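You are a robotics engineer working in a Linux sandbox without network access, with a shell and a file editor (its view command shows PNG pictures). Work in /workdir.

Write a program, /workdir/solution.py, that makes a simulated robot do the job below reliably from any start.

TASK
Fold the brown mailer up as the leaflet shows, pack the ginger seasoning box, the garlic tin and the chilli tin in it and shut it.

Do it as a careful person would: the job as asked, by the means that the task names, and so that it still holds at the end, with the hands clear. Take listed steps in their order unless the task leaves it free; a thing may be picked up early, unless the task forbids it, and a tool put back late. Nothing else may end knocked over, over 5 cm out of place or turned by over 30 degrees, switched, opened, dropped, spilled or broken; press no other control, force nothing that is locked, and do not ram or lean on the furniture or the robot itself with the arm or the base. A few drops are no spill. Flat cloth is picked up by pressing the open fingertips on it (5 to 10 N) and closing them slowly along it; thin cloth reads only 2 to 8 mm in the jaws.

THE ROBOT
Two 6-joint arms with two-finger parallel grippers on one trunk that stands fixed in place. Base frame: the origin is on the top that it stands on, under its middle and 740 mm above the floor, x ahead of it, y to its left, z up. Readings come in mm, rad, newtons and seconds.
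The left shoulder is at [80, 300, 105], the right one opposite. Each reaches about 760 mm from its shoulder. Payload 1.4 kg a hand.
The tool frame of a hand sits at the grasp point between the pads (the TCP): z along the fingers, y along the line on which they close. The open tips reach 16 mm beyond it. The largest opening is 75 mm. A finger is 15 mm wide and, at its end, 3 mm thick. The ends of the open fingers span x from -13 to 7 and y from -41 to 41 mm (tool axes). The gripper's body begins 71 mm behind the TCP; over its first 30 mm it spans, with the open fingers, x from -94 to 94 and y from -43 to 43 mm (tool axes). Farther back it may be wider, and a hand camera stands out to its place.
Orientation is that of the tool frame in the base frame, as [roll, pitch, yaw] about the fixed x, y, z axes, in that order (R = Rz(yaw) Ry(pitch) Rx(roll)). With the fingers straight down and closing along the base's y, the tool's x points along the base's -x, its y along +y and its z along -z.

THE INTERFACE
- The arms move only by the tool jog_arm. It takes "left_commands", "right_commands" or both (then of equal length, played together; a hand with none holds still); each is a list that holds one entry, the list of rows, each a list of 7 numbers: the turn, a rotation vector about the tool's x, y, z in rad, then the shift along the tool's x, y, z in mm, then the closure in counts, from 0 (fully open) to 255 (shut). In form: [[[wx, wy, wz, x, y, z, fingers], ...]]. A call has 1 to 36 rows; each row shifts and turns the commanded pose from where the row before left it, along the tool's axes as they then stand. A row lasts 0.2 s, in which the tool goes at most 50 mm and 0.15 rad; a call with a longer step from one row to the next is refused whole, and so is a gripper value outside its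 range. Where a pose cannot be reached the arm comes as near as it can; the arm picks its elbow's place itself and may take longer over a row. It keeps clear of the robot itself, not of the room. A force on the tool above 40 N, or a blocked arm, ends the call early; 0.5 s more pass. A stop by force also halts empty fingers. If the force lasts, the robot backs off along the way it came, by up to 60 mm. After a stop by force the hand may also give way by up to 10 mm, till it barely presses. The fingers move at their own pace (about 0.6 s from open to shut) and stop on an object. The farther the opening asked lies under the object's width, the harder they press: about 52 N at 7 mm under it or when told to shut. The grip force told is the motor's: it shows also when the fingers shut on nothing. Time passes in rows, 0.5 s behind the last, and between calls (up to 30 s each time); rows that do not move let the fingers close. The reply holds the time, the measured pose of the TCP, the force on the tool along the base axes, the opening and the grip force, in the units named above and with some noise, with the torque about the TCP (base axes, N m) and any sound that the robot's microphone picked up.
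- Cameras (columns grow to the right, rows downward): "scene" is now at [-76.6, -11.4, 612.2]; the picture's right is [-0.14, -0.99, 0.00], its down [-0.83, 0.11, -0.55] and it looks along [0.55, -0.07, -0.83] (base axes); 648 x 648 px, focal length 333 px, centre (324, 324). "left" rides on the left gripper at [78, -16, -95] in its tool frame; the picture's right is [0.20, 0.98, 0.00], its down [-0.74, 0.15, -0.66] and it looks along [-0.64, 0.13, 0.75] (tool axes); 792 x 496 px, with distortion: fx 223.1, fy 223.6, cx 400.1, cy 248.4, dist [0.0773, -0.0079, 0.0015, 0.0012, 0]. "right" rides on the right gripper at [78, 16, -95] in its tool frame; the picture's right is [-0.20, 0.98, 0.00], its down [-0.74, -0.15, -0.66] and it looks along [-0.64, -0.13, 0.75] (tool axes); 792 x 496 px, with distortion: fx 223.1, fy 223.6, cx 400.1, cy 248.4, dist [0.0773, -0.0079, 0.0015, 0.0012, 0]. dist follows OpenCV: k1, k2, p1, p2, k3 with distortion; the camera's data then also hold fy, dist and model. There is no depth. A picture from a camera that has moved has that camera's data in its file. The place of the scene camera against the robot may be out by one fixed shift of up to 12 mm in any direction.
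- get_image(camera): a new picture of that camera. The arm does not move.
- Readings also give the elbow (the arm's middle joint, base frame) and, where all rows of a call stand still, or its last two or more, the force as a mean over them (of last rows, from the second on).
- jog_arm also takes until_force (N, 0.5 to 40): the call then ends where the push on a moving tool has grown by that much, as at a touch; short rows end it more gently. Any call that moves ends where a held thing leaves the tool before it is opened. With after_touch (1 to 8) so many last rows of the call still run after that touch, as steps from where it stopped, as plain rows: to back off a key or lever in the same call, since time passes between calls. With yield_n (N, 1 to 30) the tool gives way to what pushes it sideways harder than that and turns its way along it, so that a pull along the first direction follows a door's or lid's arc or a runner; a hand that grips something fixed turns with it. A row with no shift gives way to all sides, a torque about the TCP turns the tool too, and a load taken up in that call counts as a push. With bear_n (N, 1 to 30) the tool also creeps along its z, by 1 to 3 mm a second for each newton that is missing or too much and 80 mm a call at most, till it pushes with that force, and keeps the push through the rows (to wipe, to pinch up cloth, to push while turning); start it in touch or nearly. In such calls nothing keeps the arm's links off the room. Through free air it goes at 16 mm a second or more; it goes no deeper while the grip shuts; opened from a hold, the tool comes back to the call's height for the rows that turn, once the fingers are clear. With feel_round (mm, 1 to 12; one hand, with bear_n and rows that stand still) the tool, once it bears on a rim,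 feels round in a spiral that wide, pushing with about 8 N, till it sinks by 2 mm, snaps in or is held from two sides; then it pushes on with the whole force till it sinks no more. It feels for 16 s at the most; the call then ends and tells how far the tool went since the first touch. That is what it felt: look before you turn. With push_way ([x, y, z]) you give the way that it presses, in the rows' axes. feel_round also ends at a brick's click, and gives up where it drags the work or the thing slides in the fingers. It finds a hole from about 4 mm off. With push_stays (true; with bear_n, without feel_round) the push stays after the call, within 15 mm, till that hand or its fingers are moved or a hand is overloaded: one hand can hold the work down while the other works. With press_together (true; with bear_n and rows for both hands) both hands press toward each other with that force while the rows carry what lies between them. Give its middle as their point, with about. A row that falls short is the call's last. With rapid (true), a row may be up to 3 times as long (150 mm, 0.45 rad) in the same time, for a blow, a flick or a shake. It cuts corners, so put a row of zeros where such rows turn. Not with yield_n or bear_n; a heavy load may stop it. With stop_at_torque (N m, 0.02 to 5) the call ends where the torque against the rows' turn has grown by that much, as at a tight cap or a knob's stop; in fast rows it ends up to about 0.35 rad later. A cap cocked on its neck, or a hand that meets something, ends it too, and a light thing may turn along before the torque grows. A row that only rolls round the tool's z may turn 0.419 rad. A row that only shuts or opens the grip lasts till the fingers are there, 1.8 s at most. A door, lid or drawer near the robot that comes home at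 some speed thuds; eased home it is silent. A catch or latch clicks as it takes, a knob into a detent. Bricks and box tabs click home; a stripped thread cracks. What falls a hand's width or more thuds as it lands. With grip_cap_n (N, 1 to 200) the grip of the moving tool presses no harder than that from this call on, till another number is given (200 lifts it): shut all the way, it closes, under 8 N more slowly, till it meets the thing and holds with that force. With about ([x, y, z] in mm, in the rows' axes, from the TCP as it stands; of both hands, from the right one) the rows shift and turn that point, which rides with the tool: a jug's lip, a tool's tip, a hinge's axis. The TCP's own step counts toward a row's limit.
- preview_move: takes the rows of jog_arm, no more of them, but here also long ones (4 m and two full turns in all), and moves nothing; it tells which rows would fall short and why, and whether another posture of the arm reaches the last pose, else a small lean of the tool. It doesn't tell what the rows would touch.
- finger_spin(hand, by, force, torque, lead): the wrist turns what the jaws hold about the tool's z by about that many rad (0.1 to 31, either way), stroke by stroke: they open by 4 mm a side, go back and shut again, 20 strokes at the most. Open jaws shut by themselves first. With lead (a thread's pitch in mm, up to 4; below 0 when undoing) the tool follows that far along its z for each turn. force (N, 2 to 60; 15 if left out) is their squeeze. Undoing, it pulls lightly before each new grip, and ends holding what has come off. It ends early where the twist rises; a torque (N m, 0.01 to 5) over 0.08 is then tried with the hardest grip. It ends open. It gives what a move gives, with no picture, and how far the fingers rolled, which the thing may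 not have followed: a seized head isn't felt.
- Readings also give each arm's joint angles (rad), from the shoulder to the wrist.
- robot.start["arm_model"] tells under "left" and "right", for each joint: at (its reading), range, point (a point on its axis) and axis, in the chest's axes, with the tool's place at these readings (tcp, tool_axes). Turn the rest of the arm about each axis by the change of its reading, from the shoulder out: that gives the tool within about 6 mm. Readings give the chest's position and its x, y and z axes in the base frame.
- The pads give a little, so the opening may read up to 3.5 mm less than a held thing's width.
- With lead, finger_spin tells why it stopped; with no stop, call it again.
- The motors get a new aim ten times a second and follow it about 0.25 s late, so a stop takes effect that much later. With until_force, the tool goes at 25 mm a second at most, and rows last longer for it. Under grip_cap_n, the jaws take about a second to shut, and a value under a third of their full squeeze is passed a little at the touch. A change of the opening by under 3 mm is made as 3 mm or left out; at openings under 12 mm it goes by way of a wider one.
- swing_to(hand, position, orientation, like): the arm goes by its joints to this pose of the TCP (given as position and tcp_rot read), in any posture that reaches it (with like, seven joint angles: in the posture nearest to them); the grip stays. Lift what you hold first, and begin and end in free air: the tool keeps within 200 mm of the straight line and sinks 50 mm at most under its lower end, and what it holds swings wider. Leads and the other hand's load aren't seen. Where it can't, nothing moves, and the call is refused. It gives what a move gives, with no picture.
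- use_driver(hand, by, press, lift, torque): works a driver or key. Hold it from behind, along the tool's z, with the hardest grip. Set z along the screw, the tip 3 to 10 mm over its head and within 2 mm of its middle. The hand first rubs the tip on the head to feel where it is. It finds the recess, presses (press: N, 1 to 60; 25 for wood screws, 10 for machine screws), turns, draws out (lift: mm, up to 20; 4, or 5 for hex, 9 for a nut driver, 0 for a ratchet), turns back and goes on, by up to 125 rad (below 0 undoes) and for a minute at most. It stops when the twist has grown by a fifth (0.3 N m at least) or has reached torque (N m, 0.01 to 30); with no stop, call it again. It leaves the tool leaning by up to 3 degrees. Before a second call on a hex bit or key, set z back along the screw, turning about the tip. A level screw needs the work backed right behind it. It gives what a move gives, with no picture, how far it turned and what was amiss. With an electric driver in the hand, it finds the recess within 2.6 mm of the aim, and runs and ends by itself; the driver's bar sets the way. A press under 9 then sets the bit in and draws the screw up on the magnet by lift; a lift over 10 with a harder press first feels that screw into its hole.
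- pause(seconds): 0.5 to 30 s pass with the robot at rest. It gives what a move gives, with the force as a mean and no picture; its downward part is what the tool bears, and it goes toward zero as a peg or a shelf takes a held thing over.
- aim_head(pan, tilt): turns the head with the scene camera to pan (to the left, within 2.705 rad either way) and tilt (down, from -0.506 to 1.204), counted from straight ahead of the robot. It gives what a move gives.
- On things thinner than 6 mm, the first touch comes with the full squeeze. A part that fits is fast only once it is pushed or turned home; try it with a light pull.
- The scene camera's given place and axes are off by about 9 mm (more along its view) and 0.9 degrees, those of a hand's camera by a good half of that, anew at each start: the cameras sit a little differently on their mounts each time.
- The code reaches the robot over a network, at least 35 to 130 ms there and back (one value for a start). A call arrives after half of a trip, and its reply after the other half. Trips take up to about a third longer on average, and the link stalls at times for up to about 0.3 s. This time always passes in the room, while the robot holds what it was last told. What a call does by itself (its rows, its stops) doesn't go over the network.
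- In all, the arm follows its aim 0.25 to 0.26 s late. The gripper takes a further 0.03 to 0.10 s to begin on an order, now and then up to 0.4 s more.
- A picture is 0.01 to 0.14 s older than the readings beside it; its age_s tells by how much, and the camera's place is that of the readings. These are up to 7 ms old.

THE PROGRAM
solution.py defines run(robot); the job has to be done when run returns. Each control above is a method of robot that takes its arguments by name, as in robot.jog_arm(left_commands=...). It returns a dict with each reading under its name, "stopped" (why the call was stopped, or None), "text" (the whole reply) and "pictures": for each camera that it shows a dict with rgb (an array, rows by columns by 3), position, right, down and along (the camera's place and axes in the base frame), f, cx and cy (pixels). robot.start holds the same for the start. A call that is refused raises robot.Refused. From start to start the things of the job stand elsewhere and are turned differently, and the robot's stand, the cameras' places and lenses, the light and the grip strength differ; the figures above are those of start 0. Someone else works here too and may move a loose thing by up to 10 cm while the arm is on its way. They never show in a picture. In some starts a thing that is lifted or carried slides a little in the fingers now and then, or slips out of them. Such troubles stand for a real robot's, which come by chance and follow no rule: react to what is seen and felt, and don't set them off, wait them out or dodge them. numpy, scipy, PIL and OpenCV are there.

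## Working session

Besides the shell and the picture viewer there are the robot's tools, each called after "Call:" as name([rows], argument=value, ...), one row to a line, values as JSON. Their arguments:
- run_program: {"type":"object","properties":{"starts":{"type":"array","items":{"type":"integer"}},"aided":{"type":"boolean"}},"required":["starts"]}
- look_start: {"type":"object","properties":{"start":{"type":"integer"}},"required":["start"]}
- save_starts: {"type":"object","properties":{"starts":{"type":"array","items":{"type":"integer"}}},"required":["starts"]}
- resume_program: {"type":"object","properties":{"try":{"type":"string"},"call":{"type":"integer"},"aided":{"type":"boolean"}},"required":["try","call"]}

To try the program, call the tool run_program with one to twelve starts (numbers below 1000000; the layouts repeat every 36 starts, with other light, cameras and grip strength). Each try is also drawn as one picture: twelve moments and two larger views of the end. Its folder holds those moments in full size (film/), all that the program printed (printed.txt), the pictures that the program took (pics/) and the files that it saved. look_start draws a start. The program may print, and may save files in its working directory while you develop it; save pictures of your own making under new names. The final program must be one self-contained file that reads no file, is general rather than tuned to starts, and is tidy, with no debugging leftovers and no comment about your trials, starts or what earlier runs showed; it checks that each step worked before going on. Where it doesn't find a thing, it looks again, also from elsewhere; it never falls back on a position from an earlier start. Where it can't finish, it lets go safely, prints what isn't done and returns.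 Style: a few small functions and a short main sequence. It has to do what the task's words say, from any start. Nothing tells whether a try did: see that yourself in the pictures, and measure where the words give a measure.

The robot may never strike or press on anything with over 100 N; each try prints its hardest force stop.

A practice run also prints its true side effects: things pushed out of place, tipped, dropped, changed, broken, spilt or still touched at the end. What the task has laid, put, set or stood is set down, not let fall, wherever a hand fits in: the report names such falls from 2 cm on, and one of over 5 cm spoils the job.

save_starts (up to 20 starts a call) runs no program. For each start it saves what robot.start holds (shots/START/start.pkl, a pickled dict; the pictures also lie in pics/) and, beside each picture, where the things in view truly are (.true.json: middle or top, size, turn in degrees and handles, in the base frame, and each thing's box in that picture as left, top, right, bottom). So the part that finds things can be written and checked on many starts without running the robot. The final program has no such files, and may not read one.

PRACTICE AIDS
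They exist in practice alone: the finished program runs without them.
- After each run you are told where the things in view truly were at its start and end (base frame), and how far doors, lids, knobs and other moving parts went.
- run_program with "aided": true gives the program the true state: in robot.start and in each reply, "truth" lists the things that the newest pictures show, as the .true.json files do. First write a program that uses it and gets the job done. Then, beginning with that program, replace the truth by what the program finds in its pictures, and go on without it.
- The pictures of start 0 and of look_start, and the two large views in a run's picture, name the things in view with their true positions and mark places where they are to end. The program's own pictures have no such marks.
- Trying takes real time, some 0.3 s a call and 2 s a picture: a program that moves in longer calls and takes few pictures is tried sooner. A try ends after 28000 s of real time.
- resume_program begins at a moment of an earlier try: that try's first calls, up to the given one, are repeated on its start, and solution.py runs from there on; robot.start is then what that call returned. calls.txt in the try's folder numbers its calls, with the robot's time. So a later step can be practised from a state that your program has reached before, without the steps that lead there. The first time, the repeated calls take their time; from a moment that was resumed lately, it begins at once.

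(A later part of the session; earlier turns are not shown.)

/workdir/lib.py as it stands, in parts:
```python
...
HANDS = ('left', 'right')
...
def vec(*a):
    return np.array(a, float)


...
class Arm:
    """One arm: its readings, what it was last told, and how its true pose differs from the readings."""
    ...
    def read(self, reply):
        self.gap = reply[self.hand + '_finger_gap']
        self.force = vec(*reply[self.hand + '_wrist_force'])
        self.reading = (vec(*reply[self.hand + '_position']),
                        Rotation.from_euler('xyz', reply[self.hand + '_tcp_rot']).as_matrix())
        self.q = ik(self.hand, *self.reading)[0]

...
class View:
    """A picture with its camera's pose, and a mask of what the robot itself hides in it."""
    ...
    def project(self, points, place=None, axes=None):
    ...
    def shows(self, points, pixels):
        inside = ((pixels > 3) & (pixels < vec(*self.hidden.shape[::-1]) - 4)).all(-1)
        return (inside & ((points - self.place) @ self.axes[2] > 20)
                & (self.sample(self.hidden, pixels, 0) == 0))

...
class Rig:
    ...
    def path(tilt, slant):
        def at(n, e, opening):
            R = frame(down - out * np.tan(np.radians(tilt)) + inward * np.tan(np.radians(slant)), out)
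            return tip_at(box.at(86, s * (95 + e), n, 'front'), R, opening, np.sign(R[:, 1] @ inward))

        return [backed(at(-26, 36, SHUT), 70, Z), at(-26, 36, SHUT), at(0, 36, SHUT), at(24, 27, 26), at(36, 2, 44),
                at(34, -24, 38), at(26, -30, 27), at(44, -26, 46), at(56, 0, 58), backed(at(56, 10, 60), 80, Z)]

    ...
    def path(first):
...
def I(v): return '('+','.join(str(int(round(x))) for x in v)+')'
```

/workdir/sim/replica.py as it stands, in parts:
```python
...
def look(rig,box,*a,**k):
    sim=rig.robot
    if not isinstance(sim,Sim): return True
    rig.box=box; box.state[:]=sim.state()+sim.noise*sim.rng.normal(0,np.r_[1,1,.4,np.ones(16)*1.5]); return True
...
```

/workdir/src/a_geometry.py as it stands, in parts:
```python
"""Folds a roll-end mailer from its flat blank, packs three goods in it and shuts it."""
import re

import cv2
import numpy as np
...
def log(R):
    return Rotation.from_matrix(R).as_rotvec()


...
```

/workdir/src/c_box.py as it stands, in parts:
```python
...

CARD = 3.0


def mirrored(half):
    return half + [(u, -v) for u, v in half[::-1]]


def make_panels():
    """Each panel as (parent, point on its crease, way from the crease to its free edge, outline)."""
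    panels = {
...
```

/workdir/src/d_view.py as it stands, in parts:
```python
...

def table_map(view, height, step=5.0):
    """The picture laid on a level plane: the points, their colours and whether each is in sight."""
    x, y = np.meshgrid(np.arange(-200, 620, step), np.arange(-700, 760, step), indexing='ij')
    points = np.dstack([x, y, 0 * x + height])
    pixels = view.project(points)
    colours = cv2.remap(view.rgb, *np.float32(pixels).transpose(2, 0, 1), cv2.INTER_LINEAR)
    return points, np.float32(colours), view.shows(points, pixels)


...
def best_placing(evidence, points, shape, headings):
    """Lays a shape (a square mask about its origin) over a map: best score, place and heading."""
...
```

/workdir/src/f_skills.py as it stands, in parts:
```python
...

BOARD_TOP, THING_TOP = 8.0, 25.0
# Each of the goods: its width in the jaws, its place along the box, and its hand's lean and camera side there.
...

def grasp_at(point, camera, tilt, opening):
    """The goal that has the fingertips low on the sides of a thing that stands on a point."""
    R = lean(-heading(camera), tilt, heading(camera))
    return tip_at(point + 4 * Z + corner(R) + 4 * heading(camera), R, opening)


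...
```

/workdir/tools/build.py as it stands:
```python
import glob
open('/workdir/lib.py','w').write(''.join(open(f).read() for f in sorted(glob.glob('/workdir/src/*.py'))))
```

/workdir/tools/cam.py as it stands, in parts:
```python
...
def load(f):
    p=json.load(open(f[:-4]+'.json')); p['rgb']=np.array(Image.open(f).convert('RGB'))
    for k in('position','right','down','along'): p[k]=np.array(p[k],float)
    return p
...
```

```bash
cd /workdir; grep -rl "def carry" . --include=*.py | head; grep -rl "def carry" /tmp/*.py 2>/dev/null | head; ls runs/018_start20 runs/017* ; cat runs/018_start20/log.txt | cut -c1-200 | head -70
```

```text
runs/017_start20:
calls.txt
film
film.png
log.txt
mark_levered.pkl
pics
printed.txt
solution.py
v

runs/017_start23:
calls.txt
film
film.png
log.txt
mark_levered.pkl
pics
printed.txt
solution.py
v

runs/018_start20:
calls.txt
film
film.png
log.txt
mark_end.pkl
mark_front.pkl
mark_levered.pkl
mark_placed.pkl
pics
printed.txt
solution.py
v
#17 t=37 cal 0.62 [246.6 114.1  14.2] [-0.   0.4 -0.7  1.1 -0.2 -4.4  0.   0.  -0.3 -7.8  4.7  6.   0.3 -0.5  0.1] | T(246,115,2)15 
#28 t=61 look [250.1 115.6  13.6  21.5] 0.94 144 | T(250,117,2)14 fr=22
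#39 t=78 look [257.7 117.9  12.9  36.8] 0.95 157 | T(256,119,2)14 fr=36
#40 lever L(330,182,71) e(-1,1,-1) F(-1,1,1) g61  | T(256,119,2)14 fr=36
#41 lever L(326,183,7) e(-4,2,1) F(0,1,1) g61  | T(256,119,2)14 fr=36
#42 lever L(332,179,4) e(2,-1,-2) F(-2,1,0) g61  | T(256,119,2)14 fr=36
#43 lever L(333,179,5) e(3,-1,-1) F(-2,0,-1) g61  | T(256,119,2)14 fr=36
#44 lever L(331,179,5) e(1,-2,-1) F(2,0,0) g61  | T(256,119,2)14 fr=36
#45 lever L(330,181,5) e(0,0,0) F(0,0,-2) g61  | T(256,119,2)14 fr=36
#46 lever L(328,182,-2) e(-2,1,4) F(3,-2,16) g61  | T(256,119,2)14 fr=36
#47 lever L(308,179,-1) e(-21,-1,5) F(-3,-6,16) g2  | T(262,121,2)15 fr=81
#48 lever L(304,175,4) e(2,1,8) F(-5,2,29) g10  | T(259,121,2)13 fr=125
#49 lever L(341,182,82) e(4,-1,-1) F(-3,1,-1) g75  | T(261,120,2)14 fr=64
#50 t=98 look [263.  118.7  13.1  65. ] 0.86 145 | T(261,120,2)14 fr=64
#50 t=98 MARK levered | T(261,120,2)14 fr=64
#51 carry L(339,104,79) e(-1,-2,-1) F(-1,2,-1) g47  | T(261,120,2)14 fr=64
#52 carry L(336,107,10) e(-4,1,0) F(0,-1,0) g47  | T(261,120,2)14 fr=64
#53 carry L(342,104,8) e(1,-2,-2) F(-1,1,0) g47  | T(261,120,2)14 fr=64
#54 carry L(342,104,8) e(2,-2,-2) F(2,-2,0) g47  | T(261,120,2)14 fr=64
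#55 carry L(324,100,9) e(0,-2,-1) F(3,-2,0) g2  | T(261,120,2)14 fr=89
#57 carry L(229,55,15) e(0,-2,1) F(-1,0,0) g2  | T(256,1,5)143 t2 fr=88 ba=2
#58 carry L(230,53,121) e(1,-3,0) F(0,1,-1) g75  | T(259,-1,2)143 fr=64
#59 t=119 look [259.2  -7.1 141.9  63. ] 0.97 154 | T(259,-1,2)143 fr=64
#60 carry L(218,62,79) e(-1,0,-1) F(0,2,-1) g49  | T(259,-1,2)143 fr=64
#61 carry L(217,66,11) e(-3,4,1) F(1,0,1) g49  | T(259,-1,2)143 fr=64
#62 carry L(221,58,9) e(1,-4,-1) F(1,-1,1) g49  | T(259,-1,2)143 fr=64
#63 carry L(222,59,8) e(2,-3,-2) F(-1,1,0) g49  | T(259,-1,2)143 fr=64
#64 carry L(221,61,9) e(1,-1,-1) F(0,0,0) g49  | T(259,-1,2)143 fr=64
#65 carry L(238,52,12) e(3,2,2) F(-1,2,0) g2  | T(264,-3,2)143 fr=89
#66 carry L(204,30,18) e(4,0,1) F(0,2,0) g2  | T(262,3,6)180 t2 fr=86 ba=2
#67 carry L(205,28,122) e(5,-2,0) F(0,2,-1) g75  | T(266,4,2)180 fr=64
#68 t=140 look [265.7   0.9 178.9  64.4] 0.9 244 | T(266,4,2)180 fr=64
#93 t=201 cal 0.55 [267.    3.5 179.6] [-0.3  0.8 -0.6  0.9 -0.1 -4.3  0.1  1.3 -0.  -7.9  4.9  7.3  0.4 -0.4  0. ] [-0.1 -0.1 -0.6  0.   0.3  1.3 -0.1 -1.3  1.5  7.4 -0.3  0.4 -0.7 -0.2 -0. ] | T(266
#93 t=201 MARK placed | T(266,5,2)179 fr=62
#94 press L(194,49,80) e(0,0,0) F(1,1,0) g47  | T(266,5,2)179 fr=62
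#95 press L(193,53,11) e(-2,4,1) F(0,-1,0) g47  | T(266,5,2)179 fr=62
#96 press L(196,46,8) e(1,-3,-2) F(1,0,2) g47  | T(266,5,2)179 fr=62
#97 press L(196,45,9) e(1,-4,-1) F(0,1,-1) g47  | T(266,5,2)179 fr=62
#98 press L(195,49,9) e(0,0,-1) F(0,0,-1) g47  | T(266,5,2)179 fr=62
#99 press L(214,49,10) e(2,0,0) F(-1,0,0) g2  | T(270,6,2)180 fr=89
#100 press L(220,49,8) e(5,0,-1) F(-2,1,1) g2  | T(273,3,2)181 fr=126
#101 press L(269,49,28) e(0,0,-1) F(1,-1,0) g44  | T(329,6,16)180 t14 fr=67 ba=-2
#102 press L(277,49,18) e(1,1,0) F(0,-1,0) g44  | T(328,6,11)180 t9 fr=67 ba=-2
#103 t=224 pressed (0,-1,0) (0,0,1) | T(328,6,11)180 t9 fr=67 ba=-2
#104 press L(243,47,92) e(3,-2,1) F(1,0,-1) g44  | T(320,7,21)184 t15 fr=61 ba=-2
#105 t=226 look [273.8  -7.8 188.5  61. ] 0.21 43 | T(317,7,3)184 t1 fr=61 ba=-2
#106 press L(312,301,290) e(1,1,1) F(0,0,-2) g75  | T(317,7,2)184 fr=61 ba=-2
#107 t=230 MARK front | T(317,7,2)184 fr=61 ba=-2
#108 hold L(285,55,86) e(0,1,-1) F(-2,0,1) g40  | T(317,7,2)184 fr=61
#109 hold L(280,59,12) e(-5,4,-2) F(-1,0,0) g40  | T(317,7,2)184 fr=60
#110 hold L(288,51,14) e(3,-3,1) F(0,1,2) g40  | T(317,7,2)184 fr=60
#111 hold L(288,51,14) e(3,-3,1) F(-1,0,-1) g40  | T(317,7,2)184 fr=60
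#112 hold L(284,54,13) e(0,0,0) F(0,0,-2) g40  | T(317,7,2)184 fr=60
#113 hold L(285,45,2) e(1,-9,11) F(-2,9,24) g40  | T(321,-5,2)184 fr=60
#114 lid down R(465,-18,74) e(-1,2,1) F(-4,-2,0) g0  | T(321,-6,2)184 fr=60
#115 lid down R(461,-19,-12) e(-3,1,3) F(0,0,6) g0  | T(322,-7,3)184 t2 fr=60 ba=-14 li=-6 be-=2
#116 lid down R(458,-22,-30) e(1,-2,2) F(3,0,5) g0  | T(327,-10,4)183 t3 fr=60 ba=-30 li=-7 be-=2
#117 lid down R(459,-16,-44) e(12,4,3) F(5,2,3) g0  | T(328,-11,4)183 t3 fr=60 ba=-38 li=-7 be-=2
#119 lid down R(467,-14,78) e(8,2,1) F(-2,-2,0) g0  | T(328,-11,3)183 t1 fr=60 ba=-17 li=-2
#120 t=252 lid after | T(328,-11,3)183 t1 fr=60 ba=-17 li=-2
#121 front back R(251,-71,111) e(0,0,-1) F(2,1,1) g0  | T(328,-12,3)183 t1 fr=60 ba=-17 li=-2
#122 front back R(192,-71,37) e(-1,-1,0) F(1,2,1) g0  | T(328,-12,3)183 t1 fr=52 ba=-17 li=-2
#123 t=259 F (1,2,1) | T(328,-12,3)183 t1 fr=52 ba=-17 li=-2
#124 front back R(252,-64,113) e(1,6,0) F(0,0,-1) g0  | T(328,-12,3)183 t1 fr=66 ba=-17 li=-2
#125 front back R(249,-69,115) e(-2,2,2) F(-1,-1,-1) g0  | T(328,-12,3)183 t1 fr=66 ba=-17 li=-2
#126 front back R(181,-71,24) e(-1,-1,1) F(2,2,0) g0  | T(328,-12,3)183 t1 fr=66 ba=-17 li=-2
#127 t=268 F (1,1,0) | T(328,-12,3)183 t1 fr=66 ba=-17 li=-2
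#128 front back R(254,-67,113) e(3,4,0) F(0,1,-1) g0  | T(329,-13,3)183 t1 fr=67 ba=-17 li=-2
#129 front back R(250,-70,113) e(-1,0,0) F(0,0,0) g0  | T(329,-13,3)183 t1 fr=67 ba=-17 li=-2
#130 front back R(177,-72,9) e(-1,-1,0) F(0,0,1) g0  | T(329,-13,3)183 t1 fr=67 ba=-17 li=-2
```

```bash
cd /workdir; python3 - <<'E'
import pickle,json,glob,numpy as np
L=pickle.load(open('sim/layouts.pkl','rb'))
for k in sorted(L):
    T=L[k]['T']
    names=list(T.keys()) if isinstance(T,dict) else None
    if k==0: print(names)
    b=T['brown mailer']; 
    bd=[v for n,v in T.items() if 'board' in n]
    g=[v for n,v in T.items() if 'ginger' in n]
    print(k,L[k]['edge'],'box',np.round(b['centre'][:2]),round((b['yaw']-90+180)%360-180),'board',[(np.round(x['centre'][:2]),round(x['yaw'])) for x in bd],'ginger',[(np.round(x['centre'][:2]),round(x['yaw'])) for x in g], 'garlic',[np.round(v['centre'][:2]) for n,v in T.items() if 'garlic' in n],'chilli',[np.round(v['centre'][:2]) for n,v in T.items() if 'chilli' in n])
E
```

```text
['brown mailer', 'ginger seasoning box', 'brown mailer inside', 'garlic tin', 'chilli tin', 'brown mailer front wall', 'brown mailer left front ear', 'brown mailer left outer wall', 'brown mailer left wall top', 'brown mailer left inner wall', 'brown mailer right front ear', 'brown mailer back wall', 'brown mailer left back ear', 'brown mailer right outer wall', 'brown mailer right wall top', 'brown mailer right back ear']
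0 434.0 box [ 301. -265.] 14 board [] ginger [(array([303., 116.]), 104)] garlic [array([216.,  94.])] chilli [array([128.,  72.])]
1 386.0 box [ 233. -219.] 14 board [(array([288., 184.]), 3)] ginger [(array([293.,  94.]), 3)] garlic [array([288., 184.])] chilli [array([283., 274.])]
2 384.0 box [262. 179.] -23 board [] ginger [(array([297., 602.]), 100)] garlic [array([208., 587.])] chilli [array([120., 571.])]
3 386.0 box [241. 168.] 17 board [] ginger [(array([  1., 601.]), -100)] garlic [array([ 89., 585.])] chilli [array([178., 569.])]
4 386.0 box [224. 173.] 16 board [] ginger [(array([285., 628.]), 127)] garlic [array([213., 575.])] chilli [array([140., 521.])]
5 388.0 box [221. 176.] -6 board [] ginger [(array([227., 582.]), 109)] garlic [array([142., 552.])] chilli [array([ 58., 522.])]
6 436.0 box [ 261. -268.] 33 board [(array([289.,  41.]), 93)] ginger [(array([379.,  46.]), 93)] garlic [array([289.,  41.])] chilli [array([199.,  35.])]
7 432.0 box [241. 238.] 10 board [(array([248., 576.]), 103)] ginger [(array([335., 596.]), 103)] garlic [array([248., 576.])] chilli [array([160., 555.])]
8 386.0 box [ 246. -188.] -7 board [(array([263., 237.]), -174)] ginger [(array([253., 326.]), -174)] garlic [array([263., 237.])] chilli [array([273., 147.])]
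9 384.0 box [256. 171.] -8 board [] ginger [(array([244., 585.]), 114)] garlic [array([162., 548.])] chilli [array([ 80., 511.])]
10 386.0 box [214. 167.] 26 board [(array([160., 507.]), 107)] ginger [(array([246., 532.]), 107)] garlic [array([160., 507.])] chilli [array([ 74., 481.])]
11 434.0 box [264. 194.] -6 board [] ginger [(array([327., 588.]), 97)] garlic [array([237., 578.])] chilli [array([148., 567.])]
12 386.0 box [226. 138.] -21 board [(array([213., 509.]), 89)] ginger [(array([303., 507.]), 89)] garlic [array([213., 509.])] chilli [array([123., 510.])]
13 382.0 box [261. 204.] 7 board [] ginger [(array([308., 583.]), 112)] garlic [array([225., 549.])] chilli [array([142., 516.])]
14 386.0 box [ 259. -182.] -32 board [(array([202., 127.]), -87)] ginger [(array([112., 122.]), -87)] garlic [array([202., 127.])] chilli [array([292., 132.])]
15 436.0 box [243. 228.] 26 board [] ginger [(array([338., 640.]), 104)] garlic [array([251., 617.])] chilli [array([163., 595.])]
16 332.0 box [ 214. -196.] 27 board [(array([126., 155.]), 92)] ginger [(array([216., 158.]), 92)] garlic [array([126., 155.])] chilli [array([ 36., 152.])]
17 386.0 box [ 231. -241.] 33 board [(array([229.,  52.]), 84)] ginger [(array([318.,  42.]), 84)] garlic [array([229.,  52.])] chilli [array([139.,  62.])]
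18 388.0 box [ 277. -175.] 22 board [(array([188., 142.]), 84)] ginger [(array([278., 132.]), 84)] garlic [array([188., 142.])] chilli [array([ 99., 152.])]
19 384.0 box [203. 148.] 9 board [] ginger [(array([249., 517.]), 73)] garlic [array([163., 543.])] chilli [array([ 77., 570.])]
20 386.0 box [246. 115.] 15 board [(array([248., 478.]), 33)] ginger [(array([297., 403.]), 33)] garlic [array([248., 478.])] chilli [array([199., 553.])]
21 384.0 box [212.  38.] 37 board [(array([249., 382.]), 28)] ginger [(array([291., 302.]), 28)] garlic [array([249., 382.])] chilli [array([207., 462.])]
22 386.0 box [218. 178.] -25 board [(array([174., 544.]), 115)] ginger [(array([255., 582.]), 115)] garlic [array([174., 544.])] chilli [array([ 93., 505.])]
23 338.0 box [229. 201.] -13 board [] ginger [(array([222., 558.]), 84)] garlic [array([133., 567.])] chilli [array([ 43., 577.])]
24 386.0 box [ 273. -168.] -25 board [(array([227., 186.]), 172)] ginger [(array([240., 275.]), 172)] garlic [array([227., 186.])] chilli [array([214.,  97.])]
25 388.0 box [229. 184.] 30 board [(array([195., 506.]), 98)] ginger [(array([285., 518.]), 98)] garlic [array([195., 506.])] chilli [array([106., 494.])]
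26 386.0 box [220. 141.] -9 board [] ginger [(array([246., 512.]), 36)] garlic [array([193., 584.])] chilli [array([139., 657.])]
27 436.0 box [ 271. -280.] 28 board [(array([236., 126.]), 75)] ginger [(array([323., 103.]), 75)] garlic [array([236., 126.])] chilli [array([149., 149.])]
28 386.0 box [262. 212.] 15 board [] ginger [(array([266., 539.]), 98)] garlic [array([177., 527.])] chilli [array([ 88., 514.])]
29 436.0 box [ 323. -212.] -7 board [(array([282.,  85.]), 100)] ginger [(array([371., 101.]), 100)] garlic [array([282.,  85.])] chilli [array([194.,  69.])]
30 386.0 box [ 214. -154.] 13 board [(array([294., 284.]), 174)] ginger [(array([304., 374.]), 174)] garlic [array([294., 284.])] chilli [array([285., 195.])]
31 324.0 box [238. 214.] -4 board [] ginger [(array([166., 572.]), 116)] garlic [array([ 85., 533.])] chilli [array([  4., 493.])]
32 382.0 box [ 206. -220.] 1 board [(array([254., 186.]), -21)] ginger [(array([222., 102.]), -21)] garlic [array([254., 186.])] chilli [array([286., 270.])]
33 386.0 box [225. 160.] -34 board [(array([140., 526.]), 103)] ginger [(array([228., 547.]), 103)] garlic [array([140., 526.])] chilli [array([ 52., 506.])]
34 386.0 box [225. 177.] -2 board [] ginger [(array([220., 508.]), 23)] garlic [array([185., 591.])] chilli [array([151., 674.])]
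35 386.0 box [224. 165.] -19 board [(array([189., 517.]), 82)] ginger [(array([278., 504.]), 82)] garlic [array([189., 517.])] chilli [array([100., 530.])]
```

```bash
cd /workdir
python3 - <<'E'
from PIL import Image
import numpy as np
ims=[]
for s in (0,1,8,16,21,31):
    ims.append(np.array(Image.open(f'/workdir/shots/{s}/pics/000_scene.png').convert('RGB'))[60:560,:])
Image.fromarray(np.vstack([np.hstack(ims[:3]),np.hstack(ims[3:])])).save('out/a.png')
E
ls shots/0/pics
```

```text
000_left.json
000_left.png
000_left.true.json
000_right.json
000_right.png
000_right.true.json
000_scene.json
000_scene.png
000_scene.true.json
```

View /workdir/out/a.png

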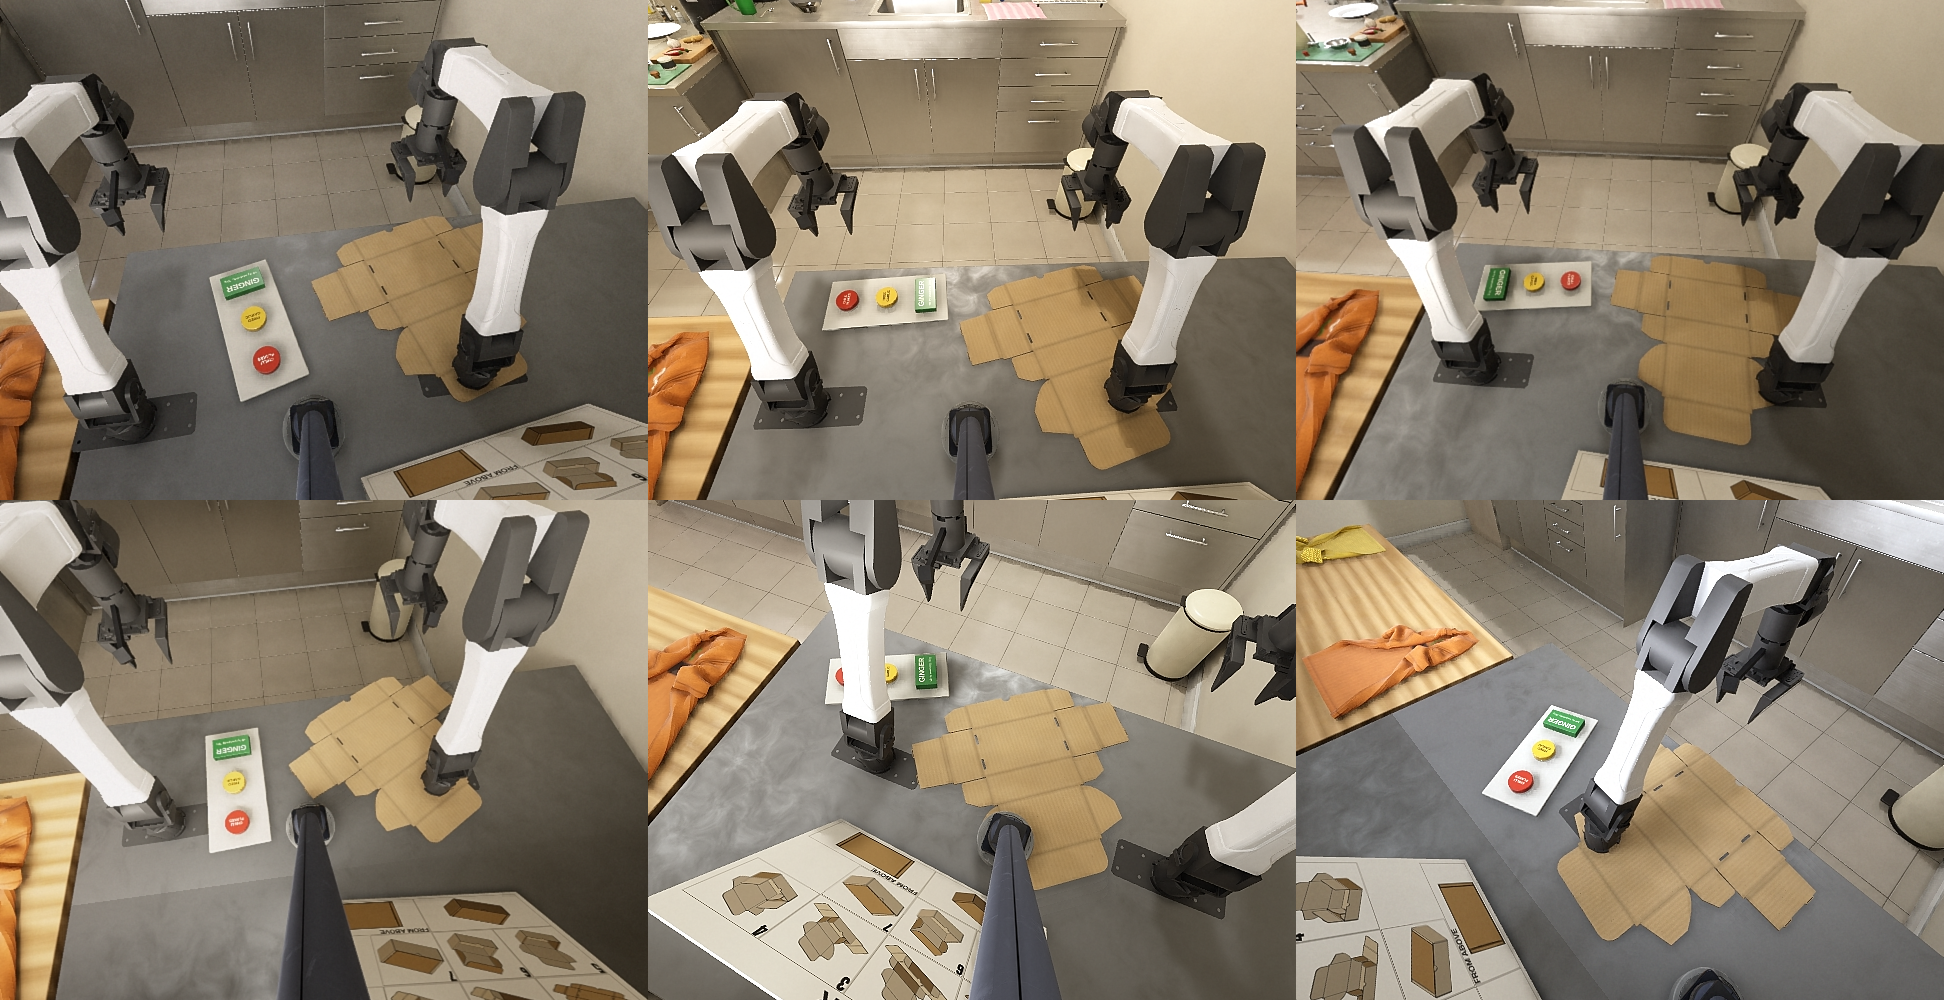

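```bash
cd /workdir; cat > /tmp/g1.py <<'E'
import sys,pickle,json,glob; sys.path.insert(0,'/workdir')
from lib import *
np.set_printoptions(precision=2,suppress=True,linewidth=200)
L=pickle.load(open('/workdir/sim/layouts.pkl','rb'))
def load(S,cam):
    st=pickle.load(open(f'/workdir/shots/{S}/start.pkl','rb')); arms=[Arm(h,st) for h in HANDS]
    p=st['pictures'][cam]
    return View(p,vec(*p['position']),np.array([p[k] for k in('right','down','along')]),arms)
if __name__=='__main__':
  rows={}
  for S in range(36):
    T=L[S]['T']
    for cam in('scene','left'):
        v=load(S,cam); hsv=cv2.cvtColor(np.float32(v.rgb)/255,cv2.COLOR_RGB2HSV)
        for n in('ginger','garlic','chilli','brown mailer'):
            t=[x for k,x in T.items() if (n in k if n!='brown mailer' else k==n)][0]
            P=vec(*t['centre'][:2],25 if n!='brown mailer' else 3)+np.array([(x,y,0) for x in range(-14,15,4) for y in range(-14,15,4)])
            px=v.project(P); ok=v.shows(P,px)
            if ok.mean()<.9: continue
            c=hsv[px[:,1].round().astype(int),px[:,0].round().astype(int)]; c[:,0]=(c[:,0]+90)%360-90
            c=c[c[:,1]>=np.median(c[:,1])]
            rows.setdefault((n,cam),[]).append(np.median(c,0))
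  for k,r in sorted(rows.items()):
    r=np.array(r); print(k,len(r),'hue',np.percentile(r[:,0],[0,10,50,90,100]),'sat',np.percentile(r[:,1],[0,10,50,90,100]),'val',np.percentile(r[:,2],[0,50,100]))
E
python3 /tmp/g1.py; python3 tools/v.py -n 2 -k 0.9 045_20:290,293,314,317,339,342 2>&1 | tail -1; ls runs/045_start20/v
```

```text
('brown mailer', 'scene') 36 hue [32.52 33.79 36.15 37.99 40.91] sat [0.32 0.38 0.45 0.53 0.64] val [0.32 0.63 0.84]
('chilli', 'scene') 35 hue [ 5.33  6.94  8.47  9.78 11.53] sat [0.58 0.64 0.75 0.81 0.85] val [0.52 0.77 0.94]
('garlic', 'scene') 33 hue [42.38 44.92 49.34 52.31 59.47] sat [0.43 0.6  0.7  0.77 0.82] val [0.66 0.88 1.  ]
('ginger', 'left') 4 hue [113.96 115.27 119.83 130.46 134.38] sat [0.44 0.45 0.49 0.51 0.52] val [0.56 0.67 0.77]
('ginger', 'scene') 24 hue [ 78.8  108.61 119.56 126.8  138.52] sat [0.14 0.33 0.42 0.51 0.55] val [0.37 0.59 0.87]
0256.pkl
0259.pkl
0260.pkl
0266.pkl
0283.pkl
0284.pkl
0287.pkl
0288.pkl
0290.pkl
0293.pkl
0309.pkl
0311.pkl
0312.pkl
0314.pkl
0317.pkl
0334.pkl
0336.pkl
0337.pkl
0339.pkl
0342.pkl
0359.pkl
0361.pkl
0362.pkl
0368.pkl
0376.pkl
0377.pkl
0384.pkl
0385.pkl
0388.pkl
0389.pkl
0395.pkl
0402.pkl
0403.pkl
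0406.pkl
0407.pkl
0414.pkl
0415.pkl
```

View /workdir/out/a.png

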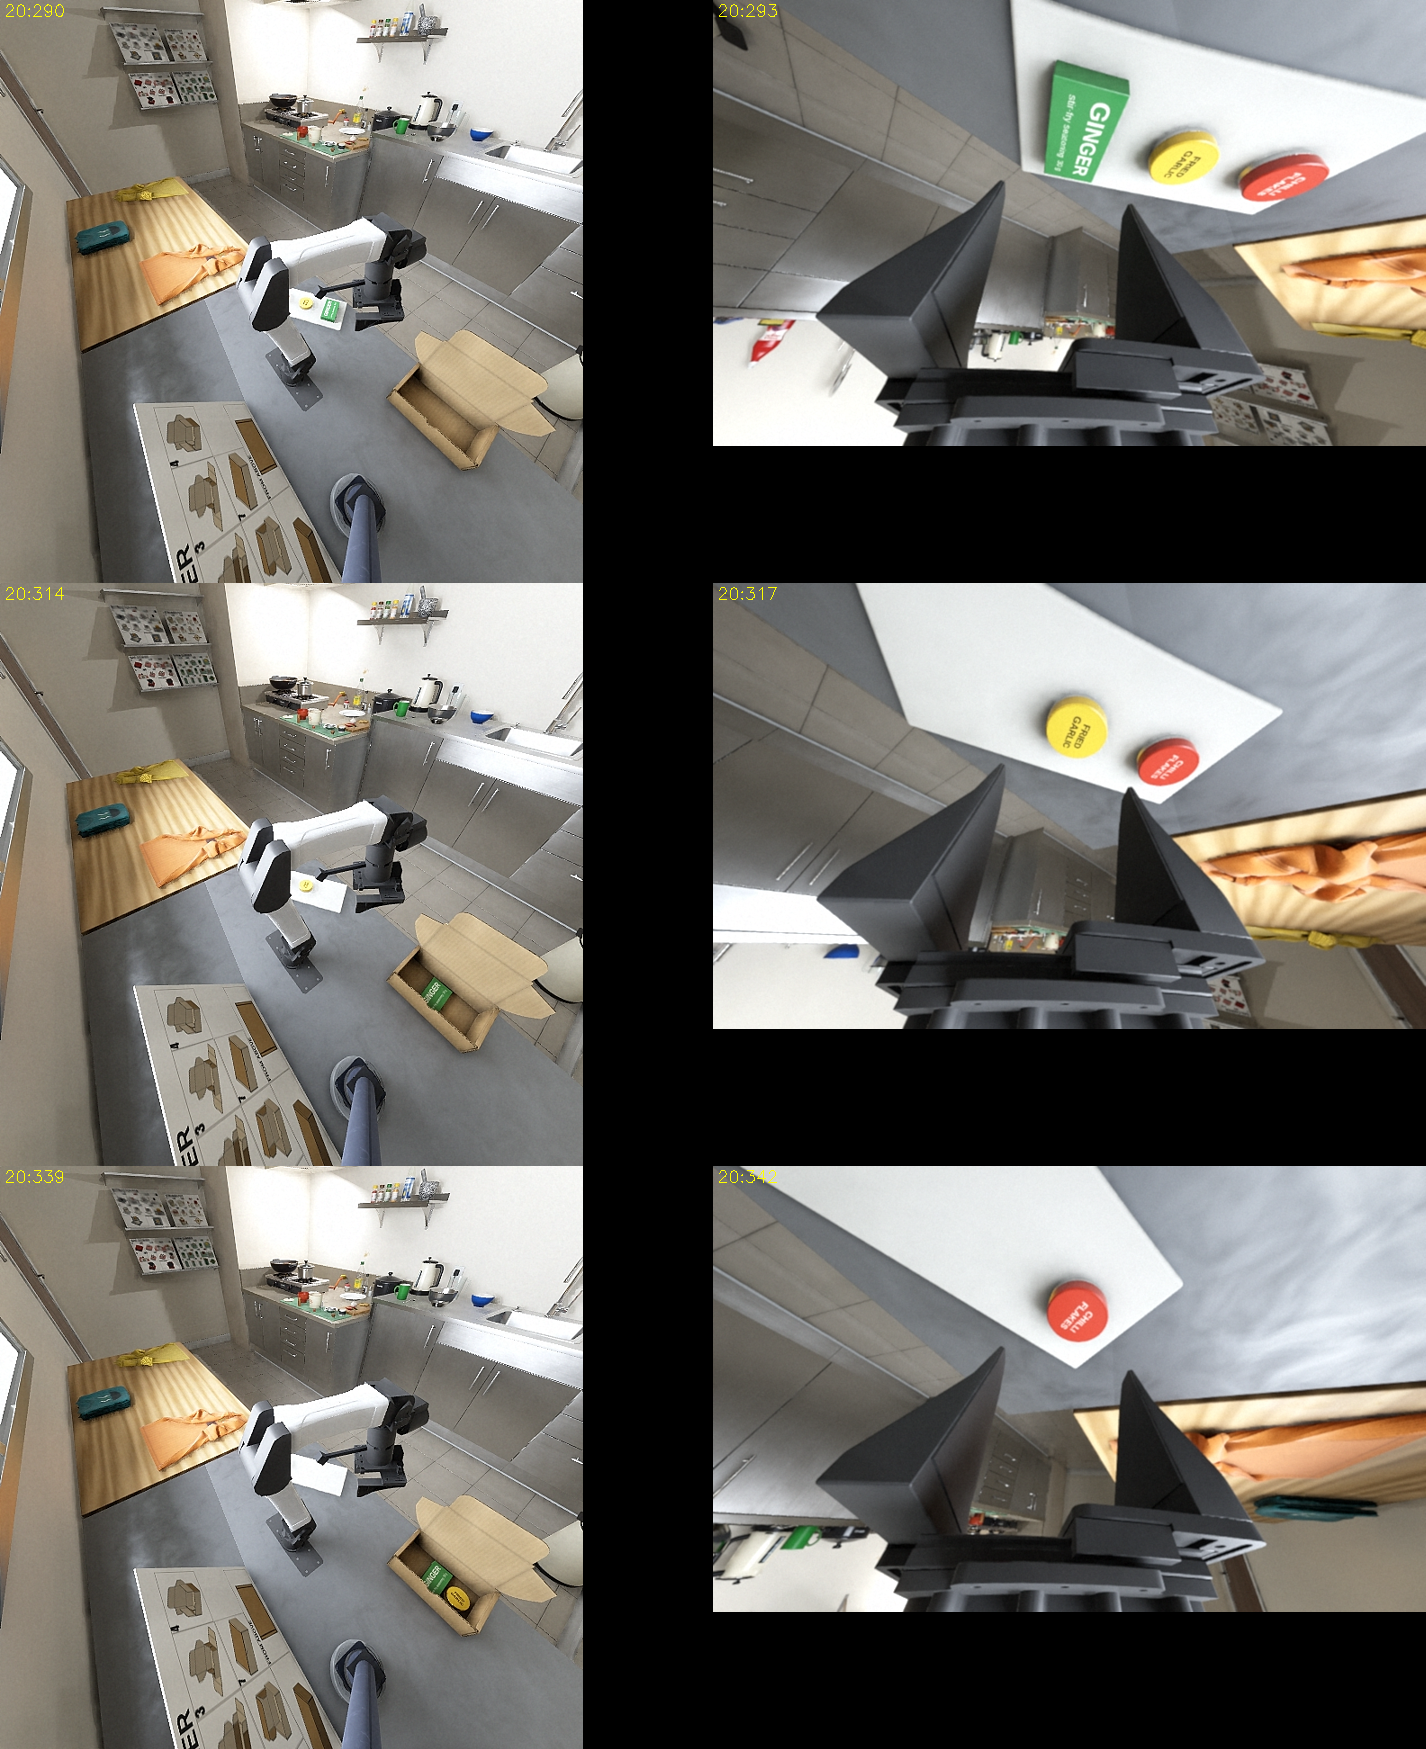

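```bash
cd /workdir; cp -r src /tmp/src_ctx11; python3 - <<'E'
import re
p='src/d_view.py'; s=open(p).read()
s=s.replace('''def table_map(view, height, step=5.0):
    """The picture laid on a level plane: the points, their colours and whether each is in sight."""
    x, y = np.meshgrid(np.arange(-200, 620, step), np.arange(-700, 760, step), indexing='ij')
''','''def table_map(view, height, step=5.0, area=((-200, 620), (-700, 760))):
    """The picture laid on a level plane: the points, their colours and whether each is in sight."""
    x, y = np.meshgrid(*(np.arange(*span, step) for span in area), indexing='ij')
''')
s=s.rstrip('\n')+'''


def tinted(colours, hues, least):
    hue, saturation, value = cv2.split(cv2.cvtColor(colours / 255, cv2.COLOR_RGB2HSV))
    return ((hue - hues[0]) % 360 < hues[1] - hues[0]) & (saturation > least) & (value > 0.15)


def find_goods(view, name, floor=BOARD_TOP):
    """Where one of the goods stands on a floor of some height, and the heading of its length; or None."""
    goods, step = GOODS[name], 2.0
    points, colours, seen = table_map(view, floor + 12, step, ((-80, 470), (-400, 760)))
    mask = cv2.morphologyEx(np.uint8(tinted(colours, goods.hues, goods.saturation) & seen), cv2.MORPH_CLOSE, np.ones((7, 7)))
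    found = []
    for contour in cv2.findContours(mask, cv2.RETR_EXTERNAL, cv2.CHAIN_APPROX_NONE)[0]:
        hull = cv2.convexHull(contour)[:, 0]
        if len(hull) > 3 and cv2.dilate(np.uint8(~seen), np.ones((3, 3)))[hull[:, 1], hull[:, 0]].mean() < 0.1:
            flat = np.float32(points[hull[:, 1], hull[:, 0], :2])
            middle, sides, angle = cv2.minAreaRect(flat)
            misfit = abs(vec(*sorted(sides)) - 3 - (goods.width, goods.length)).max()
            found.append((misfit, *middle, angle + 90 * (sides[1] > sides[0])))
    if found and min(found)[0] < 14:
        _, x, y, angle = min(found)
        return vec(x, y, floor), angle
    return None


def find_board(view):
    """The middle of the white board and the heading of its length, or None."""
    points, colours, seen = table_map(view, BOARD_TOP, 4.0, ((-160, 560), (-200, 860)))
    on_it = np.any([tinted(colours, goods.hues, goods.saturation) for goods in GOODS.values()], 0)
    pale = np.log(colours.min(-1) + 10)
    level = np.percentile(pale[seen], 97)
    evidence = np.float32(np.where(on_it, 0, np.clip(3 * (pale - level) + 1, -1, 1)) * seen)
    shape = np.float32(np.pad(np.ones((69, 33)), ((10, 10), (28, 28))))
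    score, x, y, angle = best_placing(evidence, points, shape, range(0, 180, 2))
    return (vec(x, y, BOARD_TOP), angle, score) if score > 0 else None


'''
open(p,'w').write(s)
p='src/c_box.py'; s=open(p).read()
s=s.replace('''CARD = 3.0
''','''CARD = 3.0
BOARD_TOP = 8.0
BOARD_CORNERS = np.array([(along, across, 0) for along in (-140, 140) for across in (-65, 65)], float)
# Size, colour, the place along the box where it goes, and the lean and camera side of the hand there.
Goods = namedtuple('Goods', 'width length hues saturation place lean side')
GOODS = {'ginger': Goods(48, 85, (75, 170), 0.2, 0, 22, 0),
         'garlic': Goods(50, 50, (41, 68), 0.45, 52, 15, -90),
         'chilli': Goods(50, 50, (-15, 18), 0.45, -52, 15, -90)}
''')
open(p,'w').write(s)
p='src/a_geometry.py'; s=open(p).read()
s=s.replace('import re\n','import re\nfrom collections import namedtuple\n')
open(p,'w').write(s)
p='src/f_skills.py'; s=open(p).read()
a=s.index('BOARD_TOP, THING_TOP'); b=s.index('def grasp_at')
s=s[:a]+s[b:]
open(p,'w').write(s)
E
python3 tools/build.py; cat > /tmp/g2.py <<'E'
from g1 import *
import time
for S in range(36):
    T=L[S]['T']; v=load(S,'scene'); o=f'{S:2d}'
    for n in GOODS:
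        t=[x for k,x in T.items() if n in k][0]; r=find_goods(v,n)
        o+=f' | {n[:2]} '+('   none      ' if r is None else f"{I((r[0]-t['centre'])[:2]):9s} {(r[1]-t['yaw']+90)%180-90 if n=='ginger' else 0:3.0f}")
    t=[x for k,x in T.items() if 'garlic' in k][0]; g=[x for k,x in T.items() if 'ginger' in k][0]
    t0=time.time(); r=find_board(v)
    print(o,'| board',r and (I((r[0]-t['centre'])[:2]),round((r[1]-g['yaw'])%180-90),round(float(r[2]),2)),round(time.time()-t0,2))
E
cd /tmp; python3 g2.py
```

```text
 0 | gi (-13,-7)    0 | ga (-9,-7)     0 | ch (-5,-7)     0 | board ('(-12,-6)', 0, 1.08) 0.3
 1 | gi (-7,18)    30 | ga (4,2)       0 | ch (4,1)       0 | board ('(4,4)', 1, 0.81) 0.31
 2 | gi    none       | ga (-15,-7)    0 | ch (-13,-6)    0 | board ('(-16,-3)', 0, 1.05) 0.31
 3 | gi (5,-6)      1 | ga (5,-3)      0 | ch (3,-3)      0 | board ('(3,-5)', 0, 1.22) 0.3
 4 | gi (-19,-1)   -1 | ga (-14,1)     0 | ch (-10,4)     0 | board ('(-13,1)', -1, 0.92) 0.3
 5 | gi (-4,-8)     1 | ga (-1,-6)     0 | ch (1,-4)      0 | board ('(-2,-4)', 1, 1.2) 0.35
 6 | gi (28,-3)     1 | ga (25,-3)     0 | ch (22,-3)     0 | board ('(15,-5)', 1, 0.93) 0.36
 7 | gi    none       | ga (6,11)      0 | ch (5,10)      0 | board ('(0,12)', 1, 1.01) 0.3
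 8 | gi    none       | ga (-7,13)     0 | ch (-7,11)     0 | board ('(1,-69)', 0, 0.71) 0.24
 9 | gi (-6,21)    -0 | ga (-5,21)     0 | ch (-5,21)     0 | board ('(-6,24)', 0, 1.11) 0.25
10 | gi    none       | ga (17,4)      0 | ch (17,5)      0 | board ('(-292,-323)', 83, 0.63) 0.33
11 | gi    none       | ga (-9,5)      0 | ch (-12,3)     0 | board ('(-17,6)', 1, 0.86) 0.37
12 | gi    none       | ga    none       | ch (-3,1)      0 | board ('(-5,3)', 1, 0.61) 0.28
13 | gi    none       | ga    none       | ch (-4,-14)    0 | board ('(-265,-581)', 26, 0.56) 0.24
14 | gi (-10,-18)   1 | ga (-13,-18)   0 | ch (-15,-19)   0 | board ('(-10,-15)', -1, 0.48) 0.26
15 | gi    none       | ga (3,6)       0 | ch (2,1)       0 | board ('(-3,3)', 2, 1.07) 0.35
16 | gi (5,0)       0 | ga (7,0)       0 | ch (7,0)       0 | board ('(6,1)', 0, 1.32) 0.31
17 | gi (-7,-3)    -1 | ga (-4,-3)     0 | ch (-2,-2)     0 | board ('(-5,-4)', 0, 1.13) 0.24
18 | gi (-12,4)     0 | ga (-9,3)      0 | ch (-8,3)      0 | board ('(-12,2)', 0, 1.45) 0.24
19 | gi    none       | ga (8,7)       0 | ch (7,6)       0 | board ('(5,9)', 1, 0.72) 0.24
20 | gi    none       | ga    none       | ch (1,-16)     0 | board ('(-124,306)', 57, 0.75) 0.27
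21 | gi    none       | ga    none       | ch    none       | board ('(-273,206)', 62, 0.57) 0.34
22 | gi    none       | ga (4,3)       0 | ch (4,5)       0 | board ('(2,4)', -1, 0.82) 0.22
23 | gi    none       | ga (11,6)      0 | ch (12,4)      0 | board ('(11,5)', 0, 1.01) 0.23
24 | gi (-13,-4)    1 | ga (-11,-1)    0 | ch (-9,2)      0 | board ('(-11,-2)', 0, 1.21) 0.24
25 | gi    none       | ga    none       | ch (2,-18)     0 | board ('(-235,-542)', 38, 0.54) 0.24
26 | gi    none       | ga (-13,-5)    0 | ch (-11,-9)    0 | board ('(-13,-8)', 0, 0.73) 0.24
27 | gi (-5,-9)     0 | ga (-1,-9)     0 | ch (2,-9)      0 | board ('(0,-6)', 1, 1.03) 0.24
28 | gi (-5,39)    -0 | ga (-4,27)     0 | ch (-5,27)     0 | board ('(-13,29)', 2, 1.07) 0.22
29 | gi (-24,-8)    2 | ga (-19,-8)    0 | ch (-16,-6)    0 | board ('(-18,-5)', 0, 1.06) 0.22
30 | gi    none       | ga (3,0)       0 | ch (2,-1)      0 | board ('(2,0)', 0, 0.49) 0.23
31 | gi (-12,14)    1 | ga (-13,13)    0 | ch (-15,12)    0 | board ('(-21,11)', 0, 1.11) 0.22
32 | gi (8,4)       0 | ga (8,4)       0 | ch (9,2)       0 | board ('(10,6)', 1, 0.78) 0.3
33 | gi    none       | ga    none       | ch (4,-19)     0 | board ('(0,-18)', -1, 0.73) 0.38
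34 | gi    none       | ga (-5,-8)     0 | ch (-5,-9)     0 | board ('(-5,-7)', 1, 0.92) 0.32
35 | gi    none       | ga    none       | ch (-11,-12)   0 | board ('(-217,-553)', 66, 0.58) 0.24
```

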